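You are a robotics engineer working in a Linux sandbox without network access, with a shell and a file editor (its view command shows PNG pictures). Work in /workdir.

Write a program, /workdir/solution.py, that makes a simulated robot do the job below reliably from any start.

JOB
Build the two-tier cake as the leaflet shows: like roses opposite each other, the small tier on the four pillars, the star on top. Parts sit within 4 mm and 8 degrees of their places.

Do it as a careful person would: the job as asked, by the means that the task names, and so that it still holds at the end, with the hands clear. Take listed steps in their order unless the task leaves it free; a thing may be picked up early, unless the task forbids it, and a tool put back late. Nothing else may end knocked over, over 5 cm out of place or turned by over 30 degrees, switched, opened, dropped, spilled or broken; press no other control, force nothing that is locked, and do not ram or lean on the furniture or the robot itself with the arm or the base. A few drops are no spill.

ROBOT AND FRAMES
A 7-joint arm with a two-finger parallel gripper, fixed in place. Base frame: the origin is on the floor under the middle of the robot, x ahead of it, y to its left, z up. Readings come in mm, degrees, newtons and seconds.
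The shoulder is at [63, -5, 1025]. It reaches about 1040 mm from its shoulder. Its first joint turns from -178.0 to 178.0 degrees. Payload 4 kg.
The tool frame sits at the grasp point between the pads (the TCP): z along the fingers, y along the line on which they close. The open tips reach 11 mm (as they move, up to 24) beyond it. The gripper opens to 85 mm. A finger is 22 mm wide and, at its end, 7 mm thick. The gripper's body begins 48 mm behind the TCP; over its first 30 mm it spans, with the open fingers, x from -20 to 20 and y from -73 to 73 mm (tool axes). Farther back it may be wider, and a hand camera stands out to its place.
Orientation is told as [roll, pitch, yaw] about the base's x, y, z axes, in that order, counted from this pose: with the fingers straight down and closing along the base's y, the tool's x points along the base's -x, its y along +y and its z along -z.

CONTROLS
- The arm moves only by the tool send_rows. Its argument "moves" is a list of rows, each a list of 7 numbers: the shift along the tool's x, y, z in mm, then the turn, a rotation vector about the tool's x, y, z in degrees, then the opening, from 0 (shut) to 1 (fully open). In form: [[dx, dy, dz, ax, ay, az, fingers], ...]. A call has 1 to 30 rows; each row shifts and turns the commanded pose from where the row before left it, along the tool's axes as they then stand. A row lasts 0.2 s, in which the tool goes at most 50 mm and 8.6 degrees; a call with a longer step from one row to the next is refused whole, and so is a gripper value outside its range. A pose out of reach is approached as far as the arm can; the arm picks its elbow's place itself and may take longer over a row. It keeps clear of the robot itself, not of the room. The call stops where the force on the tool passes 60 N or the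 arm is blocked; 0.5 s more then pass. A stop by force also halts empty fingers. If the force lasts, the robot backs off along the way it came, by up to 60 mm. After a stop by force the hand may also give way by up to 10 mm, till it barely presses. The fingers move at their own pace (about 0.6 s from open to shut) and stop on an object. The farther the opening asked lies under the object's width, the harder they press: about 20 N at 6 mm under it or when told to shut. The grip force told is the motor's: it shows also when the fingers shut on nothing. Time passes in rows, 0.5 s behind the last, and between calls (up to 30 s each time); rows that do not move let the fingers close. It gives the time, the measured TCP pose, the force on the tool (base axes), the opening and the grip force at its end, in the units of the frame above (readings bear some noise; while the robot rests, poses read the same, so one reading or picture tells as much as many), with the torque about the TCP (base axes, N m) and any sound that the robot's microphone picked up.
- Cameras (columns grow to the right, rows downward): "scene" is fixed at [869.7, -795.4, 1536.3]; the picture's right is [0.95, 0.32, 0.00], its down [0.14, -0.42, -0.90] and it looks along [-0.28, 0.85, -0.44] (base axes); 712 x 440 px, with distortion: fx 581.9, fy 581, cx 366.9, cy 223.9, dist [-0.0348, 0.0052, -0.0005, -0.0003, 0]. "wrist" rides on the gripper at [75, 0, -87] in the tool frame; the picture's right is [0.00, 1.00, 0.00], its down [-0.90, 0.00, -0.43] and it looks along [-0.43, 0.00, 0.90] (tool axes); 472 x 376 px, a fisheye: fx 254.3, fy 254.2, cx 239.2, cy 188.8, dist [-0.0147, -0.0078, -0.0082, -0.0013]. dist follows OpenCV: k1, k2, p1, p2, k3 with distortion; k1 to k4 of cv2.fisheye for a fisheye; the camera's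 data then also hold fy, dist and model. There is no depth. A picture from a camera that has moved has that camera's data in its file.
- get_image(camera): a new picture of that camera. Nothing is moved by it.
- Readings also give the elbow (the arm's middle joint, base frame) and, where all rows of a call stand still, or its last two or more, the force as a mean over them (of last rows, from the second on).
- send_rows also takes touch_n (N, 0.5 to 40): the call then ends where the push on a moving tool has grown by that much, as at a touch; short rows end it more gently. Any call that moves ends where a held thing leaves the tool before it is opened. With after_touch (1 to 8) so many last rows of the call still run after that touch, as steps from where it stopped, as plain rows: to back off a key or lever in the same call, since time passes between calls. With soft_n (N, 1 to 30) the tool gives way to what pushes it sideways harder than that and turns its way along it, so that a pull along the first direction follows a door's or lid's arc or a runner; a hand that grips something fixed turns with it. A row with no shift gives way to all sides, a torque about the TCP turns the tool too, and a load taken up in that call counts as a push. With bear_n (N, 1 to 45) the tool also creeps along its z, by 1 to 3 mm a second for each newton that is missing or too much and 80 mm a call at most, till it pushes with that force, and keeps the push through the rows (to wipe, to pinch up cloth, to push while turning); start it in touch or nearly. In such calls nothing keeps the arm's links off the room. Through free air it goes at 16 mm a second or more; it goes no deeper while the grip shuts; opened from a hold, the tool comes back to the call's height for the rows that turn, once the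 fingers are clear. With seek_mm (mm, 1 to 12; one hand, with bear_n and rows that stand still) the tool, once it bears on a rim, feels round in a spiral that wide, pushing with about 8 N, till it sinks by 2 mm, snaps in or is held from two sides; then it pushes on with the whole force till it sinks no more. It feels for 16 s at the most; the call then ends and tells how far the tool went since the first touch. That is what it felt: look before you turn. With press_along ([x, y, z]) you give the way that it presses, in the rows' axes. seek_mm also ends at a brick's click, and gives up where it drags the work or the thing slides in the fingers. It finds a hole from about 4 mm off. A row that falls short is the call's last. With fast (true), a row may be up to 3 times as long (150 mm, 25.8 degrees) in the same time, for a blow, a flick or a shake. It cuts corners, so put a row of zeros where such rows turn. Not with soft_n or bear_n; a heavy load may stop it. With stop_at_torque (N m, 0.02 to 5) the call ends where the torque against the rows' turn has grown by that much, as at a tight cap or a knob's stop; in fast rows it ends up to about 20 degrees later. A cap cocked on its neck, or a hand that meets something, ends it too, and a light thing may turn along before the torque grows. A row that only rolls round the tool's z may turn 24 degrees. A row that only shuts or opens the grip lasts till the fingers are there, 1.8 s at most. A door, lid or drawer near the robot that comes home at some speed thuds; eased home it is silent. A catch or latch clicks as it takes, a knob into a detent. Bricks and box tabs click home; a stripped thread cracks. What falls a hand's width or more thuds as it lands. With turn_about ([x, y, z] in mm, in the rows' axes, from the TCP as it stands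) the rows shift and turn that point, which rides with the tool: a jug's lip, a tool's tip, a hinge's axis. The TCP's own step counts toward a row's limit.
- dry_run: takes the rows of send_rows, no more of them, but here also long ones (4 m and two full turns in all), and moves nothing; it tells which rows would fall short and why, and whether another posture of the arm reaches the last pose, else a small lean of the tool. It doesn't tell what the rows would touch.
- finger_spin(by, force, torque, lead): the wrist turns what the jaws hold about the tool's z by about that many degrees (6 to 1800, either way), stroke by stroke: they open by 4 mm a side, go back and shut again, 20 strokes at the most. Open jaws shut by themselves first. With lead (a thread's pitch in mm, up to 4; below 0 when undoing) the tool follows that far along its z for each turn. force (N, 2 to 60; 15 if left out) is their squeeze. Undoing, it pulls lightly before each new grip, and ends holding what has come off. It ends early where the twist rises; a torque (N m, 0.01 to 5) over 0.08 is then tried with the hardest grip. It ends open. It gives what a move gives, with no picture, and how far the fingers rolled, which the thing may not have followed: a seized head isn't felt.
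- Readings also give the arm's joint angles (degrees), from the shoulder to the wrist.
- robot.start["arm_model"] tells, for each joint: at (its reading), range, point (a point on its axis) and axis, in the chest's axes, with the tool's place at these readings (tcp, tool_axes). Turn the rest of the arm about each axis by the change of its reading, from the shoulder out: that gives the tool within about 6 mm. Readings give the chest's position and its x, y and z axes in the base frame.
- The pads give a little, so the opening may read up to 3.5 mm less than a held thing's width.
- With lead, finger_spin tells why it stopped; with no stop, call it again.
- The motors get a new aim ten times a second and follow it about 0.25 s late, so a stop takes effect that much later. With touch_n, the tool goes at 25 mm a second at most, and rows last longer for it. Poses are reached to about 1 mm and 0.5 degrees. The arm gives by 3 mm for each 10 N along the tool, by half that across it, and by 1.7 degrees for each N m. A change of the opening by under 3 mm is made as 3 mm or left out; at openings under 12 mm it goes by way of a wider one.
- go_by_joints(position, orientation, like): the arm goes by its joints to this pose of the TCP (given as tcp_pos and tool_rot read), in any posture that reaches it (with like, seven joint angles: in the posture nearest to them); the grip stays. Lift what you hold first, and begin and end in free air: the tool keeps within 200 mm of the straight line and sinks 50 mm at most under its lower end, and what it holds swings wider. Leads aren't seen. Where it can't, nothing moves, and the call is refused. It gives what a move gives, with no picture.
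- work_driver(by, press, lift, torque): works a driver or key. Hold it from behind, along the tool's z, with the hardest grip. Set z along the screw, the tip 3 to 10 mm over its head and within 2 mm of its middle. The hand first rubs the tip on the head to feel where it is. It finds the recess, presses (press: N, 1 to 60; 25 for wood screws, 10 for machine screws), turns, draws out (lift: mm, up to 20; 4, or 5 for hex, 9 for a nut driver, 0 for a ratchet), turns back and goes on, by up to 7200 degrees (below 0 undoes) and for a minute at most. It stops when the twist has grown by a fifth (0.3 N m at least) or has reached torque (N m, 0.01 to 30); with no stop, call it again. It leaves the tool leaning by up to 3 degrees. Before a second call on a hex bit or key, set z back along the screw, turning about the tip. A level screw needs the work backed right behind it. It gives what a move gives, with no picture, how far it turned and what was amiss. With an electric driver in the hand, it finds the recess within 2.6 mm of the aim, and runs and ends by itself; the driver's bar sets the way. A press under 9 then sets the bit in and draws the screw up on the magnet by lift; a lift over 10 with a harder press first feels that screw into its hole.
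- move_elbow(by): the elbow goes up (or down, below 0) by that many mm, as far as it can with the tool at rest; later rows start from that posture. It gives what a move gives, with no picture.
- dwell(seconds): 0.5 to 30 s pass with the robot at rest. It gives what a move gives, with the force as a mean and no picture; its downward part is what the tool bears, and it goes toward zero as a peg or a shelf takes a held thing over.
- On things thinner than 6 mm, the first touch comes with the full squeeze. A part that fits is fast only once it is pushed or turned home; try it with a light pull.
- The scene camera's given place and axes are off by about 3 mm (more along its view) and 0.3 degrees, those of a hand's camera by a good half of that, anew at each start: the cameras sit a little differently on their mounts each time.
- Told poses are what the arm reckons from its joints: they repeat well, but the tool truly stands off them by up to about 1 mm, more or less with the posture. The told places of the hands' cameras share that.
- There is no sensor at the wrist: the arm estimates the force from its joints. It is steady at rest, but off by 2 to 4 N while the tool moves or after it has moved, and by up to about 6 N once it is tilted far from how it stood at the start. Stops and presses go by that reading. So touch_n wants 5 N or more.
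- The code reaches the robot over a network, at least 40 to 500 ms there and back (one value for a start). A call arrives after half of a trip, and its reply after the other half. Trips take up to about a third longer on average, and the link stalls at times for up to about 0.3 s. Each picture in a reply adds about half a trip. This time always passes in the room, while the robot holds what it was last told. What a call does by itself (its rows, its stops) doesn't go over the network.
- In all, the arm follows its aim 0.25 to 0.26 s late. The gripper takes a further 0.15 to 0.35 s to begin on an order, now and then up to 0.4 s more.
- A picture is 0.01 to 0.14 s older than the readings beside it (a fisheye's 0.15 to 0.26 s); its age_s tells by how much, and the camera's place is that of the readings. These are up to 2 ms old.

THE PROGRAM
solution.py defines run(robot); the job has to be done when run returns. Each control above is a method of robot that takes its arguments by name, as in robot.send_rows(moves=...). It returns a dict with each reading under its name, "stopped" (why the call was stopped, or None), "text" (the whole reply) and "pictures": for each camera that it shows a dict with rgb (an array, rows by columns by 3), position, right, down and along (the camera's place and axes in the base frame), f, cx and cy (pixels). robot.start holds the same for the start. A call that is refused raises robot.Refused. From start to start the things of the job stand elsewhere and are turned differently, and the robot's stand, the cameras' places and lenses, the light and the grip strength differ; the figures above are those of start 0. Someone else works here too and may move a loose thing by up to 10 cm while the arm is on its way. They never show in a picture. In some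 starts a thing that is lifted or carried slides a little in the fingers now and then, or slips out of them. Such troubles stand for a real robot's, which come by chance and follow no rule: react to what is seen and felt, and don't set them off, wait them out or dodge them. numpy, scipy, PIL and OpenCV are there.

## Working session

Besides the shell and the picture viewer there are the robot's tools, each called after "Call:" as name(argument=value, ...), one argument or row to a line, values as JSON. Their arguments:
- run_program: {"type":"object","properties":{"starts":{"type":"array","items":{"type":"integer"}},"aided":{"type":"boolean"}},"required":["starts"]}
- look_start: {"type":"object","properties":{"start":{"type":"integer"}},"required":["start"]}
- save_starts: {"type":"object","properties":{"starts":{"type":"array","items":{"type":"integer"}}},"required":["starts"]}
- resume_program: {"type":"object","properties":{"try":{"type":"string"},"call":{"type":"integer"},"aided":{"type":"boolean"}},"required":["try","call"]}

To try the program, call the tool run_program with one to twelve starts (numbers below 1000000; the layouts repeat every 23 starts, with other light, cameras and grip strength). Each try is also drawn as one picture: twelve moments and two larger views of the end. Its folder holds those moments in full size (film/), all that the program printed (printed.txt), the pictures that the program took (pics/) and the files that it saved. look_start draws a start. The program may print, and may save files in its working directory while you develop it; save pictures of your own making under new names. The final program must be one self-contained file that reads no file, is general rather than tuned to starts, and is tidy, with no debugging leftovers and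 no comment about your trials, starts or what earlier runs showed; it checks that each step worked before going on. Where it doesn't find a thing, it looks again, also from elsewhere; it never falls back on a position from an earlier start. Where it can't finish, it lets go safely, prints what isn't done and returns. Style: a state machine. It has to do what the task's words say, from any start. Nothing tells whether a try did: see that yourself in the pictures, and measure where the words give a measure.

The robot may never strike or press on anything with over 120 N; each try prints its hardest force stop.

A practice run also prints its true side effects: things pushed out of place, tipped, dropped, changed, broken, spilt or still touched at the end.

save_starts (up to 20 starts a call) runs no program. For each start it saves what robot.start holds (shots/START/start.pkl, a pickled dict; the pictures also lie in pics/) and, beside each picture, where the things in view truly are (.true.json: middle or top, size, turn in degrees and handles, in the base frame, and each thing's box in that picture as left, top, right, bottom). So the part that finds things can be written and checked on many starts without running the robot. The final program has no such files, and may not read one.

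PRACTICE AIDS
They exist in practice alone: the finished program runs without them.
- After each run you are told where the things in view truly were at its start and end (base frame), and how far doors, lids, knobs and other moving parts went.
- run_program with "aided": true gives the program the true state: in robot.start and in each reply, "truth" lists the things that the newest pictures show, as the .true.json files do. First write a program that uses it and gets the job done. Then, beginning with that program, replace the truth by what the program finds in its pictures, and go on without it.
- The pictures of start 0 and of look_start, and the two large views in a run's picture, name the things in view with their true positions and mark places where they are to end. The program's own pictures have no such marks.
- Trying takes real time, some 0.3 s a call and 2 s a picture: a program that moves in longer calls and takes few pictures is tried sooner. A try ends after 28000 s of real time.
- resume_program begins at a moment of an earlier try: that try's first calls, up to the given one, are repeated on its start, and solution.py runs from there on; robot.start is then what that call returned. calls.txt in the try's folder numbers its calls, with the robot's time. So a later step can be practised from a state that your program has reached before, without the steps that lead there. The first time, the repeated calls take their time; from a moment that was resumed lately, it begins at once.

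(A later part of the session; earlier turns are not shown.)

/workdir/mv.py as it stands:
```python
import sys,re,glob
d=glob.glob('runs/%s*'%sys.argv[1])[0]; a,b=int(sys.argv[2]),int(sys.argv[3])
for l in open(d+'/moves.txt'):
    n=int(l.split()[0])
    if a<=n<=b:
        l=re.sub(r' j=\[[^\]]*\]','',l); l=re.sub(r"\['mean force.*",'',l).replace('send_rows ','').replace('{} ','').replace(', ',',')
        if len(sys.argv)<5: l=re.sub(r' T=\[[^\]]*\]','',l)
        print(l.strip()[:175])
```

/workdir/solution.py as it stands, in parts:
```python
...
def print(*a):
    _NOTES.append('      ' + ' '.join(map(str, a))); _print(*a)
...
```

```bash
cd /workdir && cat t50.py; python3 t50.py 2>&1 | tail -70; python3 mv.py 053_start51 369 392 T
```

```text
import glob,re,sys
for d in sorted(glob.glob('runs/04[5-9]*')+glob.glob('runs/05*')):
    try: L=open(d+'/moves.txt').read().split('\n'); N=open(d+'/notes.txt').read()
    except: continue
    rows=[]
    for l in L:
        m=re.match(r'(\d+) (\w+) n=(\d+) .*? t=(\S+) p=(\[.*?\]) r=(\[.*?\]) F=(\[.*?\]) T=(\[.*?\]) w=(\S+) g=(\S+) j=\[.*?\] (.*)',l)
        if m: rows.append((int(m[1]),int(m[3]),float(m[4]),eval(m[5]),eval(m[6]),float(m[9]),float(m[10]),'left' in m[11][:60]))
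    out=[]
    for i in range(1,len(rows)-2):
        a,b,c,e=rows[i-1:i+3]
        if 12<a[5]<14.5 and b[5]<11 and abs(abs(b[4][0])-90)<10 and b[1]==1:
            out.append('%d: %.1f>%.1f/%.1f%s(%.1fs)>%.1f/%.1f%s'%(b[0],a[5],b[5],b[6],'L'*b[7],b[2]-a[2],c[5],c[6],'L'*c[7])+('>>%.1f/%.1f%s'%(e[5],e[6],'L'*e[7]) if e[5]<12 else ''))
    print(d[5:],' | '.join(out))
045_start0 360: 13.7>8.6/10.2(1.7s)>8.2/9.9>>8.6/9.7
045_start10 351: 12.8>6.1/12.1(2.2s)>6.1/11.6>>6.3/12.2
045_start11 513: 12.9>5.9/8.9(1.8s)>6.3/9.1>>6.3/8.6
045_start12 
045_start13 309: 13.5>6.5/9.3(1.8s)>6.8/10.0>>6.8/9.7
045_start16 322: 12.8>4.4/10.1(1.1s)>4.8/9.9>>4.8/10.6
045_start8 
045_start9 332: 13.3>4.5/11.9(1.3s)>4.5/11.7>>4.5/11.9
046_start12 493: 13.2>9.2/6.7(1.2s)>8.5/4.2 | 497: 13.5>9.5/5.7(1.1s)>9.2/3.9 | 501: 13.2>8.8/11.8(2.2s)>8.8/11.1>>8.8/11.1
046_start17 477: 13.3>9.1/6.1(1.2s)>8.8/4.0 | 481: 12.9>8.0/9.1(1.9s)>8.0/8.8>>8.0/8.7
046_start18 430: 13.4>9.3/5.5(1.4s)>9.0/4.0 | 434: 13.4>9.6/13.7(1.2s)>8.3/10.7>>8.3/10.9
046_start19 398: 13.2>8.9/6.2(1.4s)>8.4/2.1L | 402: 13.5>9.2/5.2(1.2s)>8.4/3.2 | 406: 13.5>9.7/4.8(1.2s)>8.9/2.8>>8.9/2.5 | 470: 13.5>9.2/5.5(1.2s)>8.4/3.8 | 474: 13.5>9.7/5.1(1.4s)>8.9/3.1 | 478: 12.7>9.7/3.7(1.4s)>8.1/11.9>>8.4/12.1
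046_start2 389: 13.6>8.7/5.4(1.4s)>8.4/3.4 | 393: 13.6>8.7/6.2(1.1s)>8.4/4.2 | 397: 13.3>8.7/7.2(1.3s)>8.4/4.2>>8.4/4.3 | 467: 12.7>6.5/9.9(2.3s)>6.5/10.5>>6.5/11.0
046_start20 416: 13.6>9.2/7.2(1.2s)>8.8/5.0 | 420: 13.6>9.2/3.9L(1.8s)>4.0/15.5 | 424: 13.2>5.2/13.4(1.4s)>5.2/13.8>>5.2/13.7 | 488: 12.8>4.4/10.0(1.8s)>4.4/10.7>>4.4/10.1
046_start21 443: 12.9>4.5/12.4(1.8s)>4.5/12.3>>4.5/12.3
046_start8 364: 13.7>8.4/11.7(1.4s)>8.0/9.4>>8.0/9.9
051_start46 415: 13.2>7.1/10.4(2.0s)>7.1/10.0>>7.1/10.2
051_start49 482: 12.7>5.7/9.3(1.5s)>6.0/9.1>>6.0/9.5
051_start50 403: 12.8>9.1/6.4(1.6s)>13.1/0.3 | 406: 13.1>4.8/9.9(2.0s)>4.8/9.2>>5.1/10.1
051_start52 412: 13.3>8.7/7.1(1.2s)>12.9/0.4 | 415: 12.9>6.8/11.8(1.9s)>6.8/12.3>>7.2/12.5
051_start53 429: 13.3>8.9/2.4L(2.0s)>12.9/0.7 | 432: 12.9>6.3/10.4(1.5s)>6.7/10.2>>6.7/10.1
051_start58 496: 13.1>9.1/7.5(1.4s)>12.8/0.7 | 499: 12.8>7.2/11.2(2.0s)>7.2/10.5>>7.2/11.2
051_start60 516: 13.4>9.3/4.6(1.2s)>13.4/0.2 | 519: 13.4>9.6/5.3(1.0s)>13.4/0.5 | 522: 13.4>9.0/9.7(1.8s)>8.3/9.5>>9.3/10.4
051_start61 418: 13.6>9.2/3.8(1.5s)>13.3/0.5 | 421: 13.3>8.5/11.9(1.7s)>8.2/10.6>>8.5/12.0
051_start67 
051_start68 395: 13.3>9.1/6.9(1.0s)>13.3/0.7 | 398: 13.3>9.4/8.0(1.3s)>8.8/5.6 | 402: 14.0>8.8/13.6(1.2s)>8.4/11.9>>8.4/11.7
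052_start113 449: 13.3>5.9/11.4(2.0s)>6.2/10.6>>6.2/11.0
052_start67 465: 12.7>8.9/5.3(1.3s)>13.2/0.8 | 468: 13.2>5.9/10.8(2.3s)>5.9/10.8>>6.5/11.0
052_start90 451: 13.4>9.0/7.3(1.6s)>12.8/0.5 | 454: 12.8>3.8/11.5(2.4s)>4.5/11.0>>4.5/11.3
053_start47 405: 13.3>6.6/10.5(2.4s)>6.6/10.0>>6.6/10.7
053_start48 437: 13.1>6.1/10.1(1.4s)>6.1/10.3>>6.1/10.0
053_start51 383: 13.6>9.2/5.5(1.2s)>13.2/0.6 | 386: 13.2>9.7/6.5(1.2s)>13.6/0.4 | 389: 13.6>9.9/6.2(0.9s)>12.8/0.2 | 451: 13.2>8.8/5.1(0.9s)>13.2/0.3 | 454: 13.2>9.2/6.1(1.1s)>13.2/1.3 | 457: 13.2>9.2/6.2(1.1s)>13.6/0.7 | 519: 12.8>7.9/1.1(1.2s)>13.2/0.7 | 522: 13.2>7.9/3.7(1.1s)>12.8/0.3 | 525: 12.8>7.9/0.4(0.9s)>13.2/0.2
053_start54 452: 13.2>3.2/10.7(1.2s)>3.6/11.5>>3.6/11.6
053_start55 401: 12.8>4.4/12.0(1.8s)>4.4/11.8>>4.4/12.1
053_start56 557: 13.2>6.0/8.6(2.2s)>6.0/8.7>>6.0/9.3
053_start57 390: 13.2>6.8/9.7(1.6s)>6.8/9.2>>6.8/9.3
053_start59 390: 12.8>10.1/5.5(1.0s)>12.8/0.3 | 393: 12.8>7.9/11.7(1.0s)>7.6/10.0>>7.6/9.8
053_start62 386: 12.8>9.3/5.0(1.4s)>13.3/0.7 | 389: 13.3>6.1/10.2(2.1s)>6.1/10.0>>6.1/9.7
053_start63 473: 12.7>4.3/10.9(1.5s)>4.3/10.3>>4.3/10.1
053_start64 395: 13.2>6.7/9.9(1.3s)>6.7/9.1>>6.7/9.2
053_start65 404: 13.7>9.1/5.5(1.2s)>13.1/0.8 | 407: 13.1>9.1/8.4(1.2s)>8.4/1.9L | 411: 13.7>8.7/5.9(1.1s)>12.7/0.2 | 473: 13.1>6.1/11.4(1.2s)>6.5/10.9>>6.5/10.6
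370 dwell n=0 {'seconds': 0.5} t=561.7 p=[15.6,454.8,925.6] r=[90.0,-0.1,-92.9] F=[1.7,-0.9,-1.1] T=[0.28,-0.57,-0.01] w=66.4 g=0.1 None
372 n=10 {'touch_n': 8} t=565.0 p=[46.0,469.1,925.0] r=[90.0,-0.1,-92.9] F=[-0.7,-0.9,-1.5] T=[0.01,-0.67,-0.08] w=66.4 g=0.1 None ["joints allow a turn about the tool's z of:
373 n=1 t=566.2 p=[45.8,469.1,924.7] r=[90.0,-0.2,-92.9] F=[-0.2,-0.9,-2.5] T=[0.04,-0.57,-0.13] w=50.8 g=0.5 None
374 n=3 t=567.3 p=[44.1,470.1,924.4] r=[90.0,-0.1,-92.9] F=[1.0,1.1,-3.4] T=[0.11,-0.68,-0.31] w=50.4 g=1.1 None ["joints allow a turn about the tool's z of: [200.0,0.0]"]
375 n=1 t=568.5 p=[43.9,470.0,924.2] r=[89.9,-0.2,-92.9] F=[0.0,0.7,-3.5] T=[0.12,-0.7,-0.33] w=36.7 g=0.4 None
376 n=5 t=570.1 p=[42.8,470.6,919.9] r=[88.2,-0.7,-92.8] F=[0.7,-0.4,-2.2] T=[0.1,-0.53,-0.07] w=36.7 g=0.2 None ["joints allow a turn about the tool's z of: [200.0,0.0]"]
377 n=1 t=571.2 p=[42.7,470.6,919.6] r=[88.1,-0.7,-92.8] F=[0.4,-0.6,-2.1] T=[0.1,-0.52,-0.09] w=24.0 g=0.3 None
378 n=3 t=572.4 p=[42.8,470.6,917.5] r=[86.4,-1.8,-92.8] F=[0.9,-0.2,-2.8] T=[0.11,-0.62,0.0] w=24.0 g=0.6 None ["joints allow a turn about the tool's z of: [200.0,0.0]"]
379 n=1 t=573.4 p=[42.8,470.6,917.3] r=[86.3,-1.8,-92.8] F=[0.9,-0.5,-2.6] T=[0.11,-0.59,0.04] w=13.6 g=0.7 None
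380 n=5 t=575.0 p=[42.1,471.6,914.8] r=[83.8,-3.5,-92.7] F=[1.4,0.1,-2.0] T=[0.16,-0.46,-0.17] w=13.6 g=1.3 None ["joints allow a turn about the tool's z of: [200.0,0.0]"]
381 n=5 t=576.5 p=[42.4,472.0,918.5] r=[87.0,-1.5,-92.8] F=[0.1,0.0,-2.6] T=[0.15,-0.61,-0.19] w=13.6 g=0.9 None ["joints allow a turn about the tool's z of: [200.0,0.0]"]
382 n=5 t=578.1 p=[42.4,471.8,921.4] r=[89.8,0.0,-92.9] F=[1.0,0.4,-3.1] T=[0.16,-0.69,-0.38] w=13.6 g=1.0 None ["joints allow a turn about the tool's z of: [200.0,0.0]"]
383 n=1 t=579.3 p=[42.4,471.7,920.8] r=[89.6,-0.1,-92.9] F=[0.3,0.5,-1.3] T=[0.13,-0.47,-0.35] w=9.2 g=5.5 None
384 n=1 t=580.5 p=[42.3,471.9,921.6] r=[89.9,0.2,-92.9] F=[0.5,0.2,-3.6] T=[0.1,-0.77,-0.28] w=13.2 g=0.6 None
385 n=3 t=581.7 p=[43.7,471.9,923.4] r=[89.9,0.2,-92.9] F=[0.1,-0.8,-3.2] T=[0.09,-0.66,-0.22] w=13.2 g=0.9 None ["joints allow a turn about the tool's z of: [200.0,0.0]"]
386 n=1 t=582.9 p=[43.9,472.0,923.1] r=[89.8,-0.2,-92.8] F=[0.0,-0.6,-2.2] T=[0.15,-0.49,-0.1] w=9.7 g=6.5 None
387 n=1 t=584.2 p=[42.9,472.0,923.6] r=[89.7,-0.2,-92.8] F=[-0.4,0.4,-2.2] T=[0.16,-0.54,-0.33] w=13.6 g=0.4 None
388 n=3 t=585.4 p=[44.2,471.8,925.7] r=[89.7,-0.2,-92.9] F=[0.8,-1.4,-3.3] T=[0.04,-0.68,-0.13] w=13.6 g=0.3 None ["joints allow a turn about the tool's z of: [200.0,0.0]"]
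389 n=1 t=586.3 p=[44.2,471.9,926.0] r=[89.9,0.0,-92.8] F=[2.4,-0.4,-2.6] T=[0.07,-0.68,-0.18] w=9.9 g=6.2 None
390 n=1 t=587.6 p=[44.2,471.9,926.0] r=[89.8,0.0,-92.8] F=[1.3,-1.0,-3.6] T=[0.11,-0.74,-0.1] w=12.8 g=0.2 None
391 dwell n=0 {'seconds': 0.5} t=588.7 p=[44.2,471.9,925.9] r=[89.8,0.0,-92.8] F=[1.2,-0.9,-3.5] T=[0.11,-0.74,-0.11] w=12.8 g=0.8 None
392 n=9 t=591.0 p=[41.5,471.3,915.5] r=[89.8,0.0,-92.8] F=[0.6,-0.3,-2.4] T=[0.06,-0.49,-0.1] w=12.8 g=0.7 None ["joints allow a turn about the tool's z of: [200.0,0.0]"]
```

```bash
cd /workdir && ls -lt dev | head -12; for r in 047 048 049 050; do echo == $r; cat runs/${r}_start19/printed.txt | cut -c1-200 | head -30; done; cat $(ls -t dev/*.py | sed -n 1p) | head -60
```

```text
total 36
-rw-r--r-- 1 agent agent 2493 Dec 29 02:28 hooks.py
-rw-r--r-- 1 agent agent 2085 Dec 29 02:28 x4.py
-rw-r--r-- 1 agent agent  451 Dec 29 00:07 x3.py
-rw-r--r-- 1 agent agent 1533 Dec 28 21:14 run.py
-rw-r--r-- 1 agent agent   82 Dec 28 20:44 skip.py
-rw-r--r-- 1 agent agent 1466 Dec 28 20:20 x1.py
-rw-r--r-- 1 agent agent 1049 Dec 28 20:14 x0.py
-rw-r--r-- 1 agent agent 1857 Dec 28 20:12 x2.py
-rw-r--r-- 1 agent agent 1922 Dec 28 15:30 survey.py
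== 047
13 7.5 13.2>8.9/5.7>8.9/5.2 | 12.7>9.2/3.2>9.2/2.7 | 13.2>8.9/5.6>8.4/14.9 | 12.7>9.2/2.8>8.9/2.4 | 13.2>7.3/12.3>7.3/13.1
12.2 7.5 12.4>8.9/4.8>7.6/21.9 | 12.4>8.4/4.0>8.4/3.4 | 12.4>8.4/2.7>8.4/3.0 | 12.4>8.4/3.6>8.1/2.0 | 12.4>8.4/3.6>8.1/3.1
11.5 7.5 11.9>8.4/0.9>8.4/0.2 | 11.6>8.4/2.4>8.1/1.7 | 11.1>8.1/2.5>8.1/2.0 | 11.9>8.4/0.5>8.4/0.8 | 11.6>8.1/1.9>8.1/1.8
13 7.0 13.2>7.6/3.4>7.6/2.8 | 13.5>7.6/0.9>7.6/0.7 | 12.7>8.1/0.3>8.1/0.6 | 13.2>7.3/1.9>7.3/1.4 | 13.2>7.3/1.7>7.3/1.3
12.2 7.0 12.4>7.3/1.5>7.3/0.4 | 12.4>6.8/0.5>6.8/0.4 | 11.9>6.8/0.8>6.8/0.4 | 12.7>8.1/0.1>8.1/0.0 | 11.9>6.5/0.1>6.5/1.2
14.5 7.5 14.3>7.3/0.1>7.3/0.3 | 14.3>6.8/0.5>6.8/0.0 | 15.1>8.4/0.7>8.4/0.3 | 14.3>6.8/0.6>6.8/0.0 | 15.1>8.4/0.6>8.4/0.4
13 6.5 13.5>7.3/0.3>7.3/0.2 | 13.5>7.3/0.6>7.3/0.6 | 13.2>6.8/0.3>6.8/0.1 | 12.7>5.7/0.2>5.7/0.6 | 12.7>7.3/0.0>7.3/0.1
12.2 6.5 12.4>6.8/0.0>6.8/0.1 | 12.7>5.7/0.1>5.7/0.0 | 12.4>7.3/0.1>7.3/0.1 | 11.9>6.5/0.1>6.5/0.0 | 12.4>6.8/0.0>6.8/0.1
== 048
5.5 709.9 8.4 10.0 None []
8.4 9.0 []
8.4 9.3 []
8.4 9.5 []
13 725.5 13.5 0.3 None []
40 726.9 40.8 0.5 None []
== 049
2 709.9 4.1 14.4 None []
13 711.2 13.2 0.7 None []
40 712.6 40.5 0.8 None []
== 050
0 709.9 3.5 21.9 None []
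13 711.2 13.2 0.5 None []
40 712.6 40.5 0.5 None []


# ===== development hooks =====
import pickle as _pk
np.set_printoptions(precision=1, suppress=True, linewidth=200)
_LOG = []
_STATE = {'call': 0, 'truth': None, 'tag': ''}
class _Spy:
    def __init__(s, robot): s._r = robot; s.start = robot.start; s.Refused = robot.Refused
    def __getattr__(s, name):
        f = getattr(s._r, name)
        def call(**k):
            _STATE['call'] += 1
            o = f(**k)
            if 'truth' in o: _STATE['truth'] = o['truth']
            if name == 'dry_run':
                if 'fall short' in o['text']: note('   dry:', o['text'][:260])
            elif name != 'get_image':
                _STATE['last'] = {a: b for a, b in o.items() if a not in ('pictures', 'truth')}
                _CALLS.append('%d %s n=%s %s t=%s p=%s r=%s F=%s T=%s w=%s g=%s j=%s %s %s' % (_STATE['call'], name, len(k.get('moves', [])), {a: b for a, b in k.items() if a != 'moves'}, o.get('time_s'), o.get('tcp_pos'), o.get('tool_rot'), o.get('ft_force'), o.get('ft_torque'), o.get('grip_width'), o.get('grip_force'), o.get('joint angles'), o.get('stopped'), [l for l in o['text'].split('\n') if l.split(':')[0] not in _STD]))
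                extra = [l for l in o['text'].split('\n') if l.split(':')[0] not in _STD and 'joints allow' not in l and 'mean force' not in l and 'stops so far' not in l and not l.startswith('stopped')]
                if o.get('stopped') or extra: print('   call', _STATE['call'], (o.get('stopped') or '')[:70], extra, o.get('ft_force'))
            return o
        return call
_CALLS = []
_STD = ('time_s', 'tcp_pos', 'tool_rot', 'ft_force', 'ft_torque', 'grip_width', 'grip_force', 'joint angles', 'elbow', 'chest position', 'chest axes')
_look = Arm.look
def _spy_look(self):
    v = _look(self)
    import inspect
    v.tag = _STATE['tag'] or '/'.join(f.function for f in inspect.stack()[1:4][::-1])
    v.n = len(_LOG)
    _LOG.append(dict(tag=v.tag, call=_STATE['call'], rgb=v.rgb.astype(np.uint8), told=tuple(v.told), tool=tuple(v.tool), opening=v.opening, focal=v.focal, centre=v.centre, lens=v.lens, mount=self.mount.copy(), truth=_STATE['truth'], last=_STATE.get('last'), hold=(lambda l: l and tuple(l.hold))(getattr(_STATE.get('job'),'load',None)), step=(lambda x: x and x.name)(getattr(_STATE.get('job'),'step',None))))
    return v
Arm.look = _spy_look
def _save():
    for i in range(0, len(_LOG), 60): _pk.dump(_LOG[i:i + 60], open('views%02d.pkl' % (i // 60), 'wb'))
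    open('moves.txt', 'w').write('\n'.join(_CALLS))
```

```bash
cd /workdir && grep -n "small tier/" -A12 runs/053_start65/notes.txt | head -60 | cut -c1-150; head -3 runs/053_start51/calls.txt; sed -n '368,372p' runs/053_start51/calls.txt | cut -c1-200
```

```text
107:small tier/choose c363 v67-67 cpu0 t566.5 
108-      Wedge(angle=np.float64(222.0), offset=27, side=1) True -42
109:small tier/reach_tier c363 v67-70 cpu16 t634.3 
110-      side [ 0.2 -0.3  0.3] 0.58
111-      closed 13.0 9.1 5.5
112-      closed 14.5 9.1 8.4
113-         call 408 stopped in row 3: the held thing left the tool; the commanded pose is  [] [-1.7, -1.7, -4.2]
114-      settled 8.4 1.9
115-      closed 16.0 8.7 5.9
116:small tier/lift_tier c390 v70-71 cpu1 t664.4 hold [-26.7 -14.   74.5] ax [-0.06, 0.98, 0.18] w 12.7
117-      small tier: the fingers press the plate with 5.9 N
118:small tier/recover c412 v71-71 cpu3 t716.4 
119:small tier/choose c432 v71-71 cpu0 t716.4 
120-      Wedge(angle=np.float64(222.0), offset=27, side=1) True -42
121:small tier/reach_tier c432 v71-74 cpu14 t779.2 
122-      side [ 0.9 -0.5 -0.1] 0.59
123-      closed 13.0 6.1 11.4
124-      settled 6.5 10.9
125-      hold [131.7 426.8 956.3] 9.2 0.58 11.0 6.5
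126:small tier/lift_tier c459 v74-76 cpu1 t803.9 hold [-27.1 -12.9  76.2] ax [-0.04, 0.99, 0.16] w 6.5
127-      hold [ 322.1  308.1 1043.2] 9.4 0.6 11.5 6.5
128-      pillars [-1.1  0.8  0. ] 0.4
129-      hold [ 319.3  308.3 1034.6] 9.4 0.59 11.8 6.5
130-      pillars [-0.7  0.6 -0.1] 0.32
131:small tier/set_tier c477 v76-78 cpu4 t862.7 
132-      seat [0.6 0.1 0.5] 0.2 0.48
133:small tier/check_tier c499 v78-81 cpu1 t877.1 
134-star/choose c512 v81-81 cpu0 t877.1 
135-star/find c512 v81-81 cpu0 t879.3 [ 0.  0. 77.] tilt 0
136-      cost 0.2 6.0 17.0
137-      there 0.64 None
138-star/pick c513 v81-82 cpu0 t893.9 hold [ 0.  0. 16.] ax [0.0, 0.0, 1.0] w 6.1
139-      tilt 0.6 hole [ 0.9 -0.2 -0. ]
140-      depth 28.6
141-star/insert c522 v82-83 cpu0 t904.8 
142-      score 0.7
143-      seated [ 2.   0.2 -0.7]
144-star/check c528 v83-84 cpu0 t908.0 
145-/choose c531 v84-84 cpu0 t908.0 
1 0.1 s dry_run
2 6.0 s send_rows
3 7.0 s dwell
368 560.6 s dry_run
369 561.7 s dwell
370 561.8 s get_image
371 565.0 s send_rows
372 566.2 s send_rows
```

```bash
cd /workdir && for c in 372 440 508 578 653; do python3 mv.py 053_start51 $c $c; done; python3 mv.py 053_start51 508 528; cat dev/x4.py; grep -h "send_rows n=1 " runs/053_start51/moves.txt | awk '{for(i=1;i<=NF;i++) if($i ~ /^[wg]=/) printf "%s ", $i; printf "| "}' | cut -c1-900
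```

```text
372 n=10 {'touch_n': 8} t=565.0 p=[46.0,469.1,925.0] r=[90.0,-0.1,-92.9] F=[-0.7,-0.9,-1.5] w=66.4 g=0.1 None ["joints allow a turn about the tool's z of: [200.0,0.0]"]
440 n=10 {'touch_n': 8} t=705.0 p=[48.2,478.7,924.8] r=[90.0,0.0,-92.1] F=[0.3,-1.0,-2.7] w=66.4 g=0.2 None ["joints allow a turn about the tool's z of: [200.0,0.0]"]
508 n=10 {'touch_n': 8} t=843.1 p=[53.7,481.5,925.1] r=[89.8,0.0,-92.3] F=[1.3,-0.7,-2.0] w=66.4 g=0.1 None ["joints allow a turn about the tool's z of: [200.0,0.0]"]
578 n=4 {'touch_n': 8} t=988.1 p=[56.8,485.7,924.3] r=[89.9,-0.1,-93.1] F=[1.5,1.0,-7.6] w=67.5 g=2.5 stopped in row 3: the force on the tool changed by as much as was asked; 
653 n=4 {'touch_n': 8} t=1181.7 p=[60.2,476.8,924.3] r=[89.7,0.3,-95.1] F=[0.8,-0.2,-6.6] w=67.5 g=3.3 stopped in row 2: the force on the tool changed by as much as was asked;
508 n=10 {'touch_n': 8} t=843.1 p=[53.7,481.5,925.1] r=[89.8,0.0,-92.3] F=[1.3,-0.7,-2.0] w=66.4 g=0.1 None ["joints allow a turn about the tool's z of: [200.0,0.0]"]
509 n=1 t=844.3 p=[51.4,482.5,919.1] r=[88.9,-0.5,-92.0] F=[-3.3,0.1,-11.7] w=52.8 g=6.2 None
510 n=3 t=846.0 p=[51.5,482.4,919.6] r=[89.2,-0.4,-92.0] F=[-0.5,2.8,-17.6] w=53.9 g=8.9 None ["joints allow a turn about the tool's z of: [200.0,0.0]"]
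511 n=1 t=851.5 p=[50.1,482.3,913.6] r=[87.4,-0.1,-92.2] F=[-0.9,6.8,-18.5] w=40.7 g=10.3 None
512 n=5 t=853.1 p=[50.2,482.5,913.5] r=[86.9,-0.9,-92.0] F=[-1.5,1.2,-18.6] w=40.0 g=8.1 None ["joints allow a turn about the tool's z of: [200.0,0.0]"]
513 n=1 t=858.7 p=[49.6,482.5,908.9] r=[84.5,-0.8,-92.0] F=[1.5,5.4,-18.1] w=27.9 g=11.7 None
514 n=4 t=860.0 p=[49.4,482.7,908.7] r=[84.3,-0.8,-92.4] F=[1.1,8.3,-20.1] w=27.5 g=9.8 None ["joints allow a turn about the tool's z of: [200.0,0.0]"]
515 n=1 t=861.4 p=[51.0,482.1,924.4] r=[87.5,-0.8,-92.3] F=[1.1,-1.4,-2.4] w=12.8 g=0.0 None
516 n=6 t=863.2 p=[51.1,482.2,930.5] r=[86.3,-2.0,-92.3] F=[0.4,-2.3,-2.5] w=12.8 g=0.4 None ["joints allow a turn about the tool's z of: [200.0,0.0]"]
517 n=10 t=865.8 p=[50.3,482.7,918.9] r=[87.0,-1.3,-92.3] F=[0.3,0.0,-2.1] w=12.8 g=0.3 None ["joints allow a turn about the tool's z of: [200.0,0.0]"]
518 n=5 t=867.3 p=[50.8,483.2,921.9] r=[90.0,-0.4,-92.0] F=[0.9,-1.8,-1.8] w=12.8 g=0.9 None ["joints allow a turn about the tool's z of: [200.0,0.0]"]
519 n=1 t=868.5 p=[50.8,483.2,921.7] r=[90.0,-0.4,-92.0] F=[1.3,-1.7,-1.9] w=7.9 g=1.1 None
520 n=1 t=869.7 p=[50.8,483.2,921.6] r=[90.0,-0.5,-92.0] F=[1.0,-1.8,-1.8] w=13.2 g=0.7 None
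521 n=3 t=870.9 p=[51.3,483.0,924.1] r=[89.9,-0.5,-92.0] F=[0.8,-1.4,-2.2] w=13.2 g=0.5 None ["joints allow a turn about the tool's z of: [200.0,0.0]"]
522 n=1 t=872.0 p=[51.4,483.0,924.0] r=[90.1,-0.3,-92.0] F=[0.4,0.2,-2.3] w=7.9 g=3.7 None
523 n=1 t=873.0 p=[51.4,483.0,924.0] r=[90.0,-0.3,-92.0] F=[0.3,0.0,-2.0] w=12.8 g=0.3 None
524 n=3 t=874.2 p=[52.1,483.8,925.9] r=[90.0,-0.3,-92.0] F=[0.6,-1.1,-2.8] w=12.8 g=0.3 None ["joints allow a turn about the tool's z of: [200.0,0.0]"]
525 n=1 t=875.1 p=[52.2,483.8,925.8] r=[90.0,-0.3,-92.0] F=[0.7,-1.3,-2.8] w=7.9 g=0.4 None
526 n=1 t=876.3 p=[52.0,484.0,926.8] r=[90.0,-0.3,-92.0] F=[-0.1,-1.2,-3.1] w=13.2 g=0.2 None
527 dwell n=0 {'seconds': 0.5} t=877.4 p=[52.0,484.0,926.7] r=[90.0,-0.3,-92.0] F=[-0.1,-1.2,-3.1] w=13.2 g=0.1 None
528 n=9 t=879.7 p=[50.1,482.6,915.7] r=[90.0,-0.3,-92.0] F=[0.6,-1.0,-0.9] w=13.2 g=0.4 None ["joints allow a turn about the tool's z of: [200.0,0.0]"]
_choose=Job.choose
def _c(self):
    if not self.done:
        self.done=STEPS[:8]; self.note_cake(self.cake)
    return _choose(self)
Job.choose=_c
BASE=WEDGE_STAGES[1:5]
VARIANTS={'A':WEDGE_STAGES[5:],
 'B':[(9.5,11.,2.),(9.5,14.,0.),(9.5,16.,0.),(6.5,16.,0.)],
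 'C':[(13.,10.,3.),(13.,14.,0.),(6.5,14.,0.)],
 'D':[(13.,10.,3.),(13.,14.,0.),(8.,14.,0.)],
 'E':[(8.,10.,3.),(8.,13.,0.),(8.,16.,0.)]}
ORDER='EDCBA'*3
def _lift(self):
    arm,wedge=self.arm,self.carry.wedge
    print(wedge); home=self.tier; y0=None
    for name in ORDER:
        seen,score=fit_outline([arm.look()],TIER_SHAPE,self.tier,(3,3,1.5,.3,.3,.1))
        t=[t for t in _STATE['truth']['things'] if 'small' in t['name']][0] if isinstance(_STATE['truth'],dict) else [t for t in _STATE['truth'] if 'small' in t['name']][0]
        y0=t['yaw'] if y0 is None else y0
        self.tier=Pose(seen.p,home.R)
        if length(seen.p-home.p)>9 or score<.3: print('off',seen.p-home.p,score); break
        off=self.tier.p-home.p
        arm.straight(wedge.tool(self.tier,*WEDGE_STAGES[0]).shifted(-1.5*wedge.way(self.tier)),step=4.,touch_n=8)
        self.load=wedge.load(); self.wedge_stages(self.tier,BASE); out=[]
        for st in VARIANTS[name]:
            self.wedge_stages(self.tier,[st]); out.append('%s/%s'%(arm.opening,arm.squeeze))
        arm.straight(arm.aim.shifted(TIER_LIFT*Z),step=4.); out.append('up %s/%s'%(arm.opening,arm.squeeze))
        try: self.measure_hold(arm.look())
        except Trouble: break
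        tier=arm.aim.times(self.load.hold); lower=-np.sign(arm.aim.R[2,1])*Y
        reach=min(length(tier.local(arm.aim.apply(finger_tip(7)*Z+4*lower+x*X))[:2]) for x in np.linspace(-11,11,12))
        arm.straight(arm.aim.shifted(40*Z),step=10.); arm.straight(arm.aim.shifted(-40*Z),step=10.); out.append('%s/%s'%(arm.opening,arm.squeeze))
        print(name,off[:2],t['yaw']-y0,' '.join(out[-5:]),'tilt %.0f reach %.0f'%(angle_between(tier.axis,Z),reach))
        self.tier=home; self.unwedge()
        arm.straight(self.carry.way_in[-1],step=5.)
    return State.DONE
Job.lift_tier=_lift
w=85.1 g=0.1 | w=36.7 g=0.0 | w=25.5 g=14.6 | w=25.5 g=23.5 | w=37.2 g=0.0 | w=85.1 g=0.0 | w=36.7 g=0.1 | w=26.0 g=15.5 | w=26.0 g=23.8 | w=36.7 g=0.0 | w=84.7 g=0.0 | w=12.8 g=0.1 | w=5.3 g=22.2 | w=5.3 g=22.4 | w=12.8 g=0.1 | w=84.7 g=0.0 | w=37.2 g=0.0 | w=25.5 g=14.9 | w=25.5 g=23.5 | w=37.6 g=0.1 | w=85.1 g=0.2 | w=36.3 g=0.0 | w=25.5 g=14.1 | w=25.5 g=24.4 | w=37.2 g=0.0 | w=85.1 g=0.2 | w=36.3 g=0.0 | w=25.3 g=14.1 | w=25.3 g=24.0 | w=37.2 g=0.0 | w=84.7 g=0.1 | w=37.6 g=0.0 | w=26.0 g=14.9 | w=26.0 g=24.4 | w=36.7 g=0.0 | w=85.1 g=0.1 | w=33.7 g=0.0 | w=21.1 g=19.5 | w=21.1 g=25.2 | w=32.8 g=0.1 | w=85.1 g=0.1 | w=33.7 g=0.1 | w=21.1 g=19.0 | w=21.1 g=24.1 | w=32.8 g=0.0 | w=85.1 g=0.1 | w=32.8 g=0.1 | w=21.1 g=18.9 | w=21.1 g=25.0 | w=33.2 g=0.1 | w=85.1 g=0.1 | w=32.8 g=0.1 | w=21.1 g=19.5 | w=21.6 g=24.4 | w=33.2 g=0.0 | w=85.1 g=0.2 | w=66.4 g=0.0 | w=50.8 g=0.5 | w=36.7 g=0
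```

```bash
cd /workdir && cp -r src src_053 && cp solution.py sol_053.py && cat > dev/w1.py <<'EOF'
import numpy as np
from scipy.spatial.transform import Rotation
def run(robot):
    R = Rotation.from_euler("xyz", robot.start["tool_rot"], degrees=True).as_matrix() @ np.diag([-1., 1, -1])
    up = R.T @ [0, 0, 1.]
    def go(rows, w):
        o = robot.send_rows(moves=[[*map(float, r), 0, 0, 0, w / 85] for r in rows])
        return '%s/%s%s' % (o['grip_width'], o['grip_force'], '!' + o['stopped'][:30] if o['stopped'] else '')
    for w in ASKED:
        out = [go([0 * up], w), go([0 * up] * 2, w), go([up * 25 / 7] * 7 + [0 * up], w)]
        o = robot.dwell(seconds=3); out.append('%s/%s' % (o['grip_width'], o['grip_force']))
        out += [go([up * 10] * 4 + [0 * up] + [-up * 10] * 4, w), go([-up * 25 / 7] * 7 + [0 * up], w), go([0 * up], 13)]
        print(w, ' '.join(out))
EOF
(echo "ASKED=[5.5,5.5,5.5]"; cat dev/w1.py) > solution.py
```

```text
(no output)
```

Call:
resume_program(
  try="053_start51",
  call=382,
)

```text
start 51: the program ran to its end; ended at 621 s after 21 calls; force stops 0; side effects: tc upper is still touched; picture: runs/054_start51/film.png
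truly, at the start (base frame, mm): large cake tier middle [317.0, 351.0, 891.0], turned -39.0 degrees; small cake tier middle [115.0, 503.0, 921.0], turned -45.0 degrees; cake pillar middle [417.0, 201.0, 920.0], turned -45.0 degrees; pink sugar rose middle [659.0, 127.0, 863.0], turned -160.0 degrees; cake pillar middle [454.0, 164.0, 920.0], turned -45.0 degrees; pink sugar rose middle [457.0, 232.0, 863.0], turned 83.0 degrees; cake pillar middle [540.0, 80.0, 920.0], turned -45.0 degrees; yellow sugar rose middle [382.0, 88.0, 863.0], turned -177.0 degrees; cake pillar middle [576.0, 42.0, 920.0], turned -45.0 degrees; yellow sugar rose middle [656.0, 230.0, 859.0], turned 173.0 degrees; star topper middle [496.0, 120.0, 904.0], turned -45.0 degrees; fountain auger middle [592.0, -45.0, 928.0], turned -45.0 degrees; fountain column middle [655.0, 19.0, 930.0], turned -45.0 degrees
truly, at the end (base frame, mm): large cake tier middle [317.0, 351.0, 891.0], turned -39.0 degrees; small cake tier middle [124.0, 508.0, 928.0], turned -46.0 degrees; cake pillar middle [311.0, 417.0, 927.0], turned -16.0 degrees; pink sugar rose middle [268.0, 291.0, 926.0], turned -126.0 degrees; cake pillar middle [383.0, 357.0, 927.0], turned -18.0 degrees; pink sugar rose middle [367.0, 411.0, 926.0], turned -115.0 degrees; cake pillar middle [251.0, 345.0, 927.0], turned 66.0 degrees; yellow sugar rose middle [258.0, 401.0, 926.0], turned -144.0 degrees; cake pillar middle [324.0, 285.0, 927.0], turned -68.0 degrees; yellow sugar rose middle [378.0, 302.0, 926.0], turned -134.0 degrees; star topper middle [496.0, 120.0, 904.0], turned -45.0 degrees
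5.5 6.8/10.5 6.8/10.2 6.8/10.7 6.8/10.4 6.8/10.9 6.8/10.3 12.8/0.6
5.5 6.4/11.1 6.4/10.5 6.4/10.5 6.4/10.5 6.4/10.8 6.4/10.9 13.6/0.6
5.5 8.8/7.9 8.4/7.1 9.7/10.1 9.7/10.2 9.9/10.8 8.4/7.1 13.6/1.2
```

Call:
resume_program(
  try="053_start65",
  call=403,
)

```text
start 65: the program ran to its end; ended at 696 s after 21 calls; force stops 0; side effects: tc upper is still touched; picture: runs/055_start65/film.png
truly, at the start (base frame, mm): large cake tier middle [316.0, 309.0, 891.0], turned 138.0 degrees; small cake tier middle [115.0, 433.0, 921.0], turned -45.0 degrees; cake pillar middle [417.0, 130.0, 920.0], turned -45.0 degrees; pink sugar rose middle [450.0, 186.0, 863.0], turned -139.0 degrees; cake pillar middle [454.0, 93.0, 920.0], turned -45.0 degrees; pink sugar rose middle [552.0, 90.0, 863.0], turned -65.0 degrees; cake pillar middle [540.0, 9.0, 920.0], turned -45.0 degrees; yellow sugar rose middle [678.0, 89.0, 863.0], turned -175.0 degrees; cake pillar middle [576.0, -28.0, 920.0], turned -45.0 degrees; yellow sugar rose middle [498.0, 249.0, 859.0], turned 96.0 degrees; star topper middle [496.0, 49.0, 904.0], turned -45.0 degrees; cake leaflet middle [577.0, 415.0, 983.0], turned -47.0 degrees; fountain column middle [655.0, -52.0, 930.0], turned -45.0 degrees; fountain auger middle [592.0, -115.0, 928.0], turned -45.0 degrees
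truly, at the end (base frame, mm): large cake tier middle [316.0, 309.0, 891.0], turned 138.0 degrees; small cake tier middle [126.0, 428.0, 928.0], turned -45.0 degrees; cake pillar middle [312.0, 376.0, 927.0], turned -6.0 degrees; pink sugar rose middle [368.0, 367.0, 926.0], turned -131.0 degrees; cake pillar middle [382.0, 312.0, 927.0], turned -12.0 degrees; pink sugar rose middle [264.0, 250.0, 926.0], turned -111.0 degrees; cake pillar middle [250.0, 306.0, 927.0], turned 67.0 degrees; yellow sugar rose middle [374.0, 257.0, 926.0], turned -134.0 degrees; cake pillar middle [319.0, 244.0, 927.0], turned -71.0 degrees; yellow sugar rose middle [259.0, 362.0, 926.0], turned -118.0 degrees; star topper middle [496.0, 49.0, 904.0], turned -45.0 degrees; stamp frame middle [-117.0, 640.0, 755.0], turned 45.0 degrees
5.5 4.4/11.3 4.4/11.7 4.4/11.6 4.4/11.5 4.4/11.5 4.4/11.2 13.1/0.8
5.5 4.4/12.4 4.4/11.7 4.4/11.4 4.4/12.2 4.4/11.3 4.4/11.9 13.1/0.9
5.5 4.0/13.4 4.0/14.0 4.0/13.5 4.0/14.3 4.0/13.8 4.0/13.1 13.1/0.6
```

Call:
resume_program(
  try="053_start54",
  call=451,
)

```text
start 54: the program ran to its end; ended at 813 s after 21 calls; force stops 0; side effects: tc upper broken; tc upper is still touched; picture: runs/056_start54/film.png
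truly, at the start (base frame, mm): large cake tier middle [412.0, 223.0, 891.0], turned -134.0 degrees; small cake tier middle [221.0, 397.0, 921.0], turned -45.0 degrees; cake pillar middle [523.0, 95.0, 920.0], turned -45.0 degrees; pink sugar rose middle [496.0, 37.0, 880.0], turned -45.0 degrees; cake pillar middle [560.0, 58.0, 920.0], turned -45.0 degrees; pink sugar rose middle [654.0, -142.0, 864.0], turned -90.0 degrees; cake pillar middle [646.0, -26.0, 920.0], turned -45.0 degrees; yellow sugar rose middle [589.0, 140.0, 863.0], turned 81.0 degrees; cake pillar middle [682.0, -64.0, 920.0], turned -45.0 degrees; yellow sugar rose middle [687.0, 92.0, 863.0], turned 43.0 degrees; star topper middle [602.0, 14.0, 904.0], turned -45.0 degrees; fountain auger middle [699.0, -151.0, 928.0], turned -45.0 degrees
truly, at the end (base frame, mm): large cake tier middle [412.0, 223.0, 891.0], turned -134.0 degrees; small cake tier middle [229.0, 412.0, 919.0], turned -45.0 degrees; cake pillar middle [412.0, 289.0, 927.0], turned -8.0 degrees; cake pillar middle [478.0, 224.0, 927.0], turned -19.0 degrees; pink sugar rose middle [357.0, 168.0, 926.0], turned 21.0 degrees; cake pillar middle [346.0, 222.0, 927.0], turned 66.0 degrees; yellow sugar rose middle [357.0, 278.0, 926.0], turned -3.0 degrees; cake pillar middle [413.0, 157.0, 927.0], turned -78.0 degrees; yellow sugar rose middle [467.0, 168.0, 926.0], turned -156.0 degrees; star topper middle [602.0, 14.0, 904.0], turned -45.0 degrees; thumb nut middle [4.0, 491.0, 745.0], turned 45.0 degrees; stamp frame middle [-11.0, 605.0, 755.0], turned 45.0 degrees
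5.5 8.4/9.0 2.8/23.9 2.8/24.1 2.8/23.6 2.8/23.8 2.8/24.0 13.2/0.7
5.5 2.8/23.6 2.8/24.1 2.8/24.4 2.8/24.6 2.8/24.4 2.8/24.3 13.2/0.0
5.5 2.8/26.0 2.8/25.6 2.8/25.2 2.8/25.5 2.8/25.7 2.8/26.0 13.2/0.5
```

Call:
resume_program(
  try="053_start63",
  call=472,
)

```text
start 63: the program ran to its end; ended at 977 s after 21 calls; force stops 0; side effects: tc upper broken; tc upper is still touched; picture: runs/057_start63/film.png
truly, at the start (base frame, mm): large cake tier middle [381.0, 440.0, 891.0], turned -50.0 degrees; small cake tier middle [185.0, 574.0, 921.0], turned -45.0 degrees; cake pillar middle [488.0, 271.0, 920.0], turned -45.0 degrees; pink sugar rose middle [504.0, 316.0, 863.0], turned 44.0 degrees; cake pillar middle [525.0, 235.0, 920.0], turned -45.0 degrees; pink sugar rose middle [670.0, 179.0, 863.0], turned 149.0 degrees; cake pillar middle [611.0, 151.0, 920.0], turned -45.0 degrees; yellow sugar rose middle [677.0, 363.0, 863.0], turned 171.0 degrees; cake pillar middle [646.0, 113.0, 920.0], turned -45.0 degrees; yellow sugar rose middle [606.0, 254.0, 859.0], turned 87.0 degrees; star topper middle [567.0, 190.0, 904.0], turned -45.0 degrees; fountain auger middle [663.0, 26.0, 928.0], turned -45.0 degrees
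truly, at the end (base frame, mm): large cake tier middle [381.0, 440.0, 891.0], turned -50.0 degrees; small cake tier middle [189.0, 586.0, 927.0], turned -43.0 degrees; cake pillar middle [387.0, 506.0, 927.0], turned -8.0 degrees; pink sugar rose middle [441.0, 491.0, 926.0], turned 180.0 degrees; cake pillar middle [447.0, 434.0, 927.0], turned -22.0 degrees; pink sugar rose middle [321.0, 390.0, 926.0], turned -154.0 degrees; cake pillar middle [315.0, 446.0, 927.0], turned 47.0 degrees; yellow sugar rose middle [431.0, 380.0, 926.0], turned -175.0 degrees; cake pillar middle [376.0, 375.0, 927.0], turned -87.0 degrees; yellow sugar rose middle [331.0, 499.0, 926.0], turned -105.0 degrees; star topper middle [567.0, 190.0, 904.0], turned -45.0 degrees; thumb nut middle [-32.0, 668.0, 745.0], turned 45.0 degrees; stamp frame middle [-46.0, 781.0, 755.0], turned 45.0 degrees; cake leaflet middle [533.0, 680.0, 983.0], turned -46.0 degrees
5.5 6.9/20.6 3.2/24.2 2.8/24.1 2.8/23.2 2.8/23.5 2.8/24.0 13.2/0.2
5.5 2.8/20.4 2.8/20.1 2.8/19.6 2.8/19.8 2.8/20.1 2.8/19.8 13.2/0.7
5.5 2.8/21.1 2.8/21.2 2.8/21.1 2.8/21.0 2.8/20.9 2.8/20.8 13.2/0.1
```

Call:
resume_program(
  try="051_start60",
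  call=515,
)

```text
start 60: the program ran to its end; ended at 852 s after 21 calls; force stops 0; side effects: tc upper is still touched; picture: runs/058_start60/film.png
truly, at the start (base frame, mm): large cake tier middle [342.0, 333.0, 891.0], turned -48.0 degrees; small cake tier middle [150.0, 468.0, 921.0], turned -45.0 degrees; cake pillar middle [453.0, 165.0, 920.0], turned -45.0 degrees; pink sugar rose middle [620.0, 116.0, 863.0], turned 33.0 degrees; cake pillar middle [489.0, 129.0, 920.0], turned -45.0 degrees; pink sugar rose middle [517.0, 245.0, 863.0], turned 53.0 degrees; cake pillar middle [576.0, 45.0, 920.0], turned -45.0 degrees; yellow sugar rose middle [591.0, 252.0, 863.0], turned -132.0 degrees; cake pillar middle [611.0, 7.0, 920.0], turned -45.0 degrees; yellow sugar rose middle [466.0, 6.0, 859.0], turned 32.0 degrees; star topper middle [532.0, 84.0, 904.0], turned -45.0 degrees
truly, at the end (base frame, mm): large cake tier middle [342.0, 333.0, 891.0], turned -48.0 degrees; small cake tier middle [160.0, 471.0, 929.0], turned -46.0 degrees; cake pillar middle [346.0, 399.0, 927.0], turned -20.0 degrees; pink sugar rose middle [400.0, 387.0, 926.0], turned -149.0 degrees; cake pillar middle [408.0, 330.0, 927.0], turned -17.0 degrees; pink sugar rose middle [285.0, 281.0, 926.0], turned 97.0 degrees; cake pillar middle [277.0, 337.0, 927.0], turned 116.0 degrees; yellow sugar rose middle [290.0, 392.0, 926.0], turned -142.0 degrees; cake pillar middle [339.0, 267.0, 927.0], turned 10.0 degrees; yellow sugar rose middle [395.0, 275.0, 926.0], turned 166.0 degrees; star topper middle [532.0, 84.0, 904.0], turned -45.0 degrees; stamp frame middle [-81.0, 675.0, 755.0], turned 45.0 degrees
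5.5 7.7/11.8 7.0/10.4 7.0/10.5 7.0/10.2 7.0/10.2 7.0/10.3 13.1/0.4
5.5 9.0/8.1 8.3/7.7 9.6/9.8 9.6/10.2 9.6/10.4 8.3/7.6 13.4/0.9
5.5 7.7/11.7 7.7/11.7 7.7/12.5 7.7/12.1 7.7/11.3 7.7/12.2 13.4/0.5
```

```bash
cd /workdir && (echo "ASKED=[6.4,6.4,6.4]"; cat dev/w1.py) > solution.py
```

```text
(no output)
```

Call:
resume_program(
  try="053_start63",
  call=472,
)

```text
start 63: the program ran to its end; ended at 978 s after 21 calls; force stops 0; side effects: tc upper broken; tc upper is still touched; picture: runs/059_start63/film.png
truly, at the start (base frame, mm): large cake tier middle [381.0, 440.0, 891.0], turned -50.0 degrees; small cake tier middle [185.0, 574.0, 921.0], turned -45.0 degrees; cake pillar middle [488.0, 271.0, 920.0], turned -45.0 degrees; pink sugar rose middle [504.0, 316.0, 863.0], turned 44.0 degrees; cake pillar middle [525.0, 235.0, 920.0], turned -45.0 degrees; pink sugar rose middle [670.0, 179.0, 863.0], turned 149.0 degrees; cake pillar middle [611.0, 151.0, 920.0], turned -45.0 degrees; yellow sugar rose middle [677.0, 363.0, 863.0], turned 171.0 degrees; cake pillar middle [646.0, 113.0, 920.0], turned -45.0 degrees; yellow sugar rose middle [606.0, 254.0, 859.0], turned 87.0 degrees; star topper middle [567.0, 190.0, 904.0], turned -45.0 degrees; fountain auger middle [663.0, 26.0, 928.0], turned -45.0 degrees
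truly, at the end (base frame, mm): large cake tier middle [381.0, 440.0, 891.0], turned -50.0 degrees; small cake tier middle [189.0, 587.0, 928.0], turned -43.0 degrees; cake pillar middle [387.0, 506.0, 927.0], turned -8.0 degrees; pink sugar rose middle [441.0, 491.0, 926.0], turned 180.0 degrees; cake pillar middle [447.0, 434.0, 927.0], turned -22.0 degrees; pink sugar rose middle [321.0, 390.0, 926.0], turned -154.0 degrees; cake pillar middle [315.0, 446.0, 927.0], turned 47.0 degrees; yellow sugar rose middle [431.0, 380.0, 926.0], turned -175.0 degrees; cake pillar middle [376.0, 375.0, 927.0], turned -87.0 degrees; yellow sugar rose middle [331.0, 499.0, 926.0], turned -105.0 degrees; star topper middle [567.0, 190.0, 904.0], turned -45.0 degrees; thumb nut middle [-32.0, 668.0, 745.0], turned 45.0 degrees; stamp frame middle [-46.0, 781.0, 755.0], turned 45.0 degrees; cake leaflet middle [533.0, 680.0, 983.0], turned -46.0 degrees
6.4 4.3/11.0 4.3/11.2 4.3/11.4 4.3/10.5 4.3/10.9 4.3/11.6 13.2/0.2
6.4 4.3/16.2 4.1/15.3 4.1/15.7 4.1/15.9 4.1/15.2 4.1/15.3 13.2/0.9
6.4 3.6/17.4 3.6/17.0 3.6/17.3 3.6/17.4 3.6/17.0 3.6/16.9 13.2/0.8
```

Call:
resume_program(
  try="053_start54",
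  call=451,
)

```text
start 54: the program ran to its end; ended at 812 s after 21 calls; force stops 0; side effects: tc upper broken; tc upper is still touched; picture: runs/060_start54/film.png
truly, at the start (base frame, mm): large cake tier middle [412.0, 223.0, 891.0], turned -134.0 degrees; small cake tier middle [221.0, 397.0, 921.0], turned -45.0 degrees; cake pillar middle [523.0, 95.0, 920.0], turned -45.0 degrees; pink sugar rose middle [496.0, 37.0, 880.0], turned -45.0 degrees; cake pillar middle [560.0, 58.0, 920.0], turned -45.0 degrees; pink sugar rose middle [654.0, -142.0, 864.0], turned -90.0 degrees; cake pillar middle [646.0, -26.0, 920.0], turned -45.0 degrees; yellow sugar rose middle [589.0, 140.0, 863.0], turned 81.0 degrees; cake pillar middle [682.0, -64.0, 920.0], turned -45.0 degrees; yellow sugar rose middle [687.0, 92.0, 863.0], turned 43.0 degrees; star topper middle [602.0, 14.0, 904.0], turned -45.0 degrees; fountain auger middle [699.0, -151.0, 928.0], turned -45.0 degrees
truly, at the end (base frame, mm): large cake tier middle [412.0, 223.0, 891.0], turned -134.0 degrees; small cake tier middle [231.0, 409.0, 924.0], turned -47.0 degrees; cake pillar middle [412.0, 289.0, 927.0], turned -8.0 degrees; cake pillar middle [478.0, 224.0, 927.0], turned -19.0 degrees; pink sugar rose middle [357.0, 168.0, 926.0], turned 21.0 degrees; cake pillar middle [346.0, 222.0, 927.0], turned 66.0 degrees; yellow sugar rose middle [357.0, 278.0, 926.0], turned -3.0 degrees; cake pillar middle [413.0, 157.0, 927.0], turned -78.0 degrees; yellow sugar rose middle [467.0, 168.0, 926.0], turned -156.0 degrees; star topper middle [602.0, 14.0, 904.0], turned -45.0 degrees; thumb nut middle [4.0, 491.0, 745.0], turned 45.0 degrees; stamp frame middle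 [-11.0, 605.0, 755.0], turned 45.0 degrees
6.4 8.4/9.0 8.4/9.3 8.4/9.0 8.4/9.1 8.4/9.6 8.4/9.7 13.2/0.3
6.4 8.8/7.0 8.4/6.3 9.2/9.2 9.2/8.8 3.6/12.5 3.6/12.4 13.2/1.1
6.4 8.0/7.9 8.0/7.2 8.8/10.6 8.8/9.8 9.2/10.8 8.0/7.4 13.2/0.5
```

Call:
resume_program(
  try="053_start51",
  call=382,
)

```text
start 51: the program ran to its end; ended at 621 s after 21 calls; force stops 0; side effects: tc upper is still touched; picture: runs/061_start51/film.png
truly, at the start (base frame, mm): large cake tier middle [317.0, 351.0, 891.0], turned -39.0 degrees; small cake tier middle [115.0, 503.0, 921.0], turned -45.0 degrees; cake pillar middle [417.0, 201.0, 920.0], turned -45.0 degrees; pink sugar rose middle [659.0, 127.0, 863.0], turned -160.0 degrees; cake pillar middle [454.0, 164.0, 920.0], turned -45.0 degrees; pink sugar rose middle [457.0, 232.0, 863.0], turned 83.0 degrees; cake pillar middle [540.0, 80.0, 920.0], turned -45.0 degrees; yellow sugar rose middle [382.0, 88.0, 863.0], turned -177.0 degrees; cake pillar middle [576.0, 42.0, 920.0], turned -45.0 degrees; yellow sugar rose middle [656.0, 230.0, 859.0], turned 173.0 degrees; star topper middle [496.0, 120.0, 904.0], turned -45.0 degrees; fountain auger middle [592.0, -45.0, 928.0], turned -45.0 degrees; fountain column middle [655.0, 19.0, 930.0], turned -45.0 degrees
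truly, at the end (base frame, mm): large cake tier middle [317.0, 351.0, 891.0], turned -39.0 degrees; small cake tier middle [124.0, 507.0, 929.0], turned -47.0 degrees; cake pillar middle [311.0, 417.0, 927.0], turned -16.0 degrees; pink sugar rose middle [268.0, 291.0, 926.0], turned -126.0 degrees; cake pillar middle [383.0, 357.0, 927.0], turned -18.0 degrees; pink sugar rose middle [367.0, 411.0, 926.0], turned -115.0 degrees; cake pillar middle [251.0, 345.0, 927.0], turned 66.0 degrees; yellow sugar rose middle [258.0, 401.0, 926.0], turned -144.0 degrees; cake pillar middle [324.0, 285.0, 927.0], turned -68.0 degrees; yellow sugar rose middle [378.0, 302.0, 926.0], turned -134.0 degrees; star topper middle [496.0, 120.0, 904.0], turned -45.0 degrees
6.4 6.8/10.4 6.8/10.2 6.8/10.7 6.8/10.4 6.8/10.6 6.8/10.9 12.8/0.6
6.4 8.8/6.4 8.4/6.5 9.9/10.0 9.9/9.6 10.3/9.2 8.4/6.0 13.6/0.2
6.4 7.3/11.7 7.3/12.3 7.3/12.1 7.3/12.2 7.3/12.1 7.3/12.4 13.2/0.2
```

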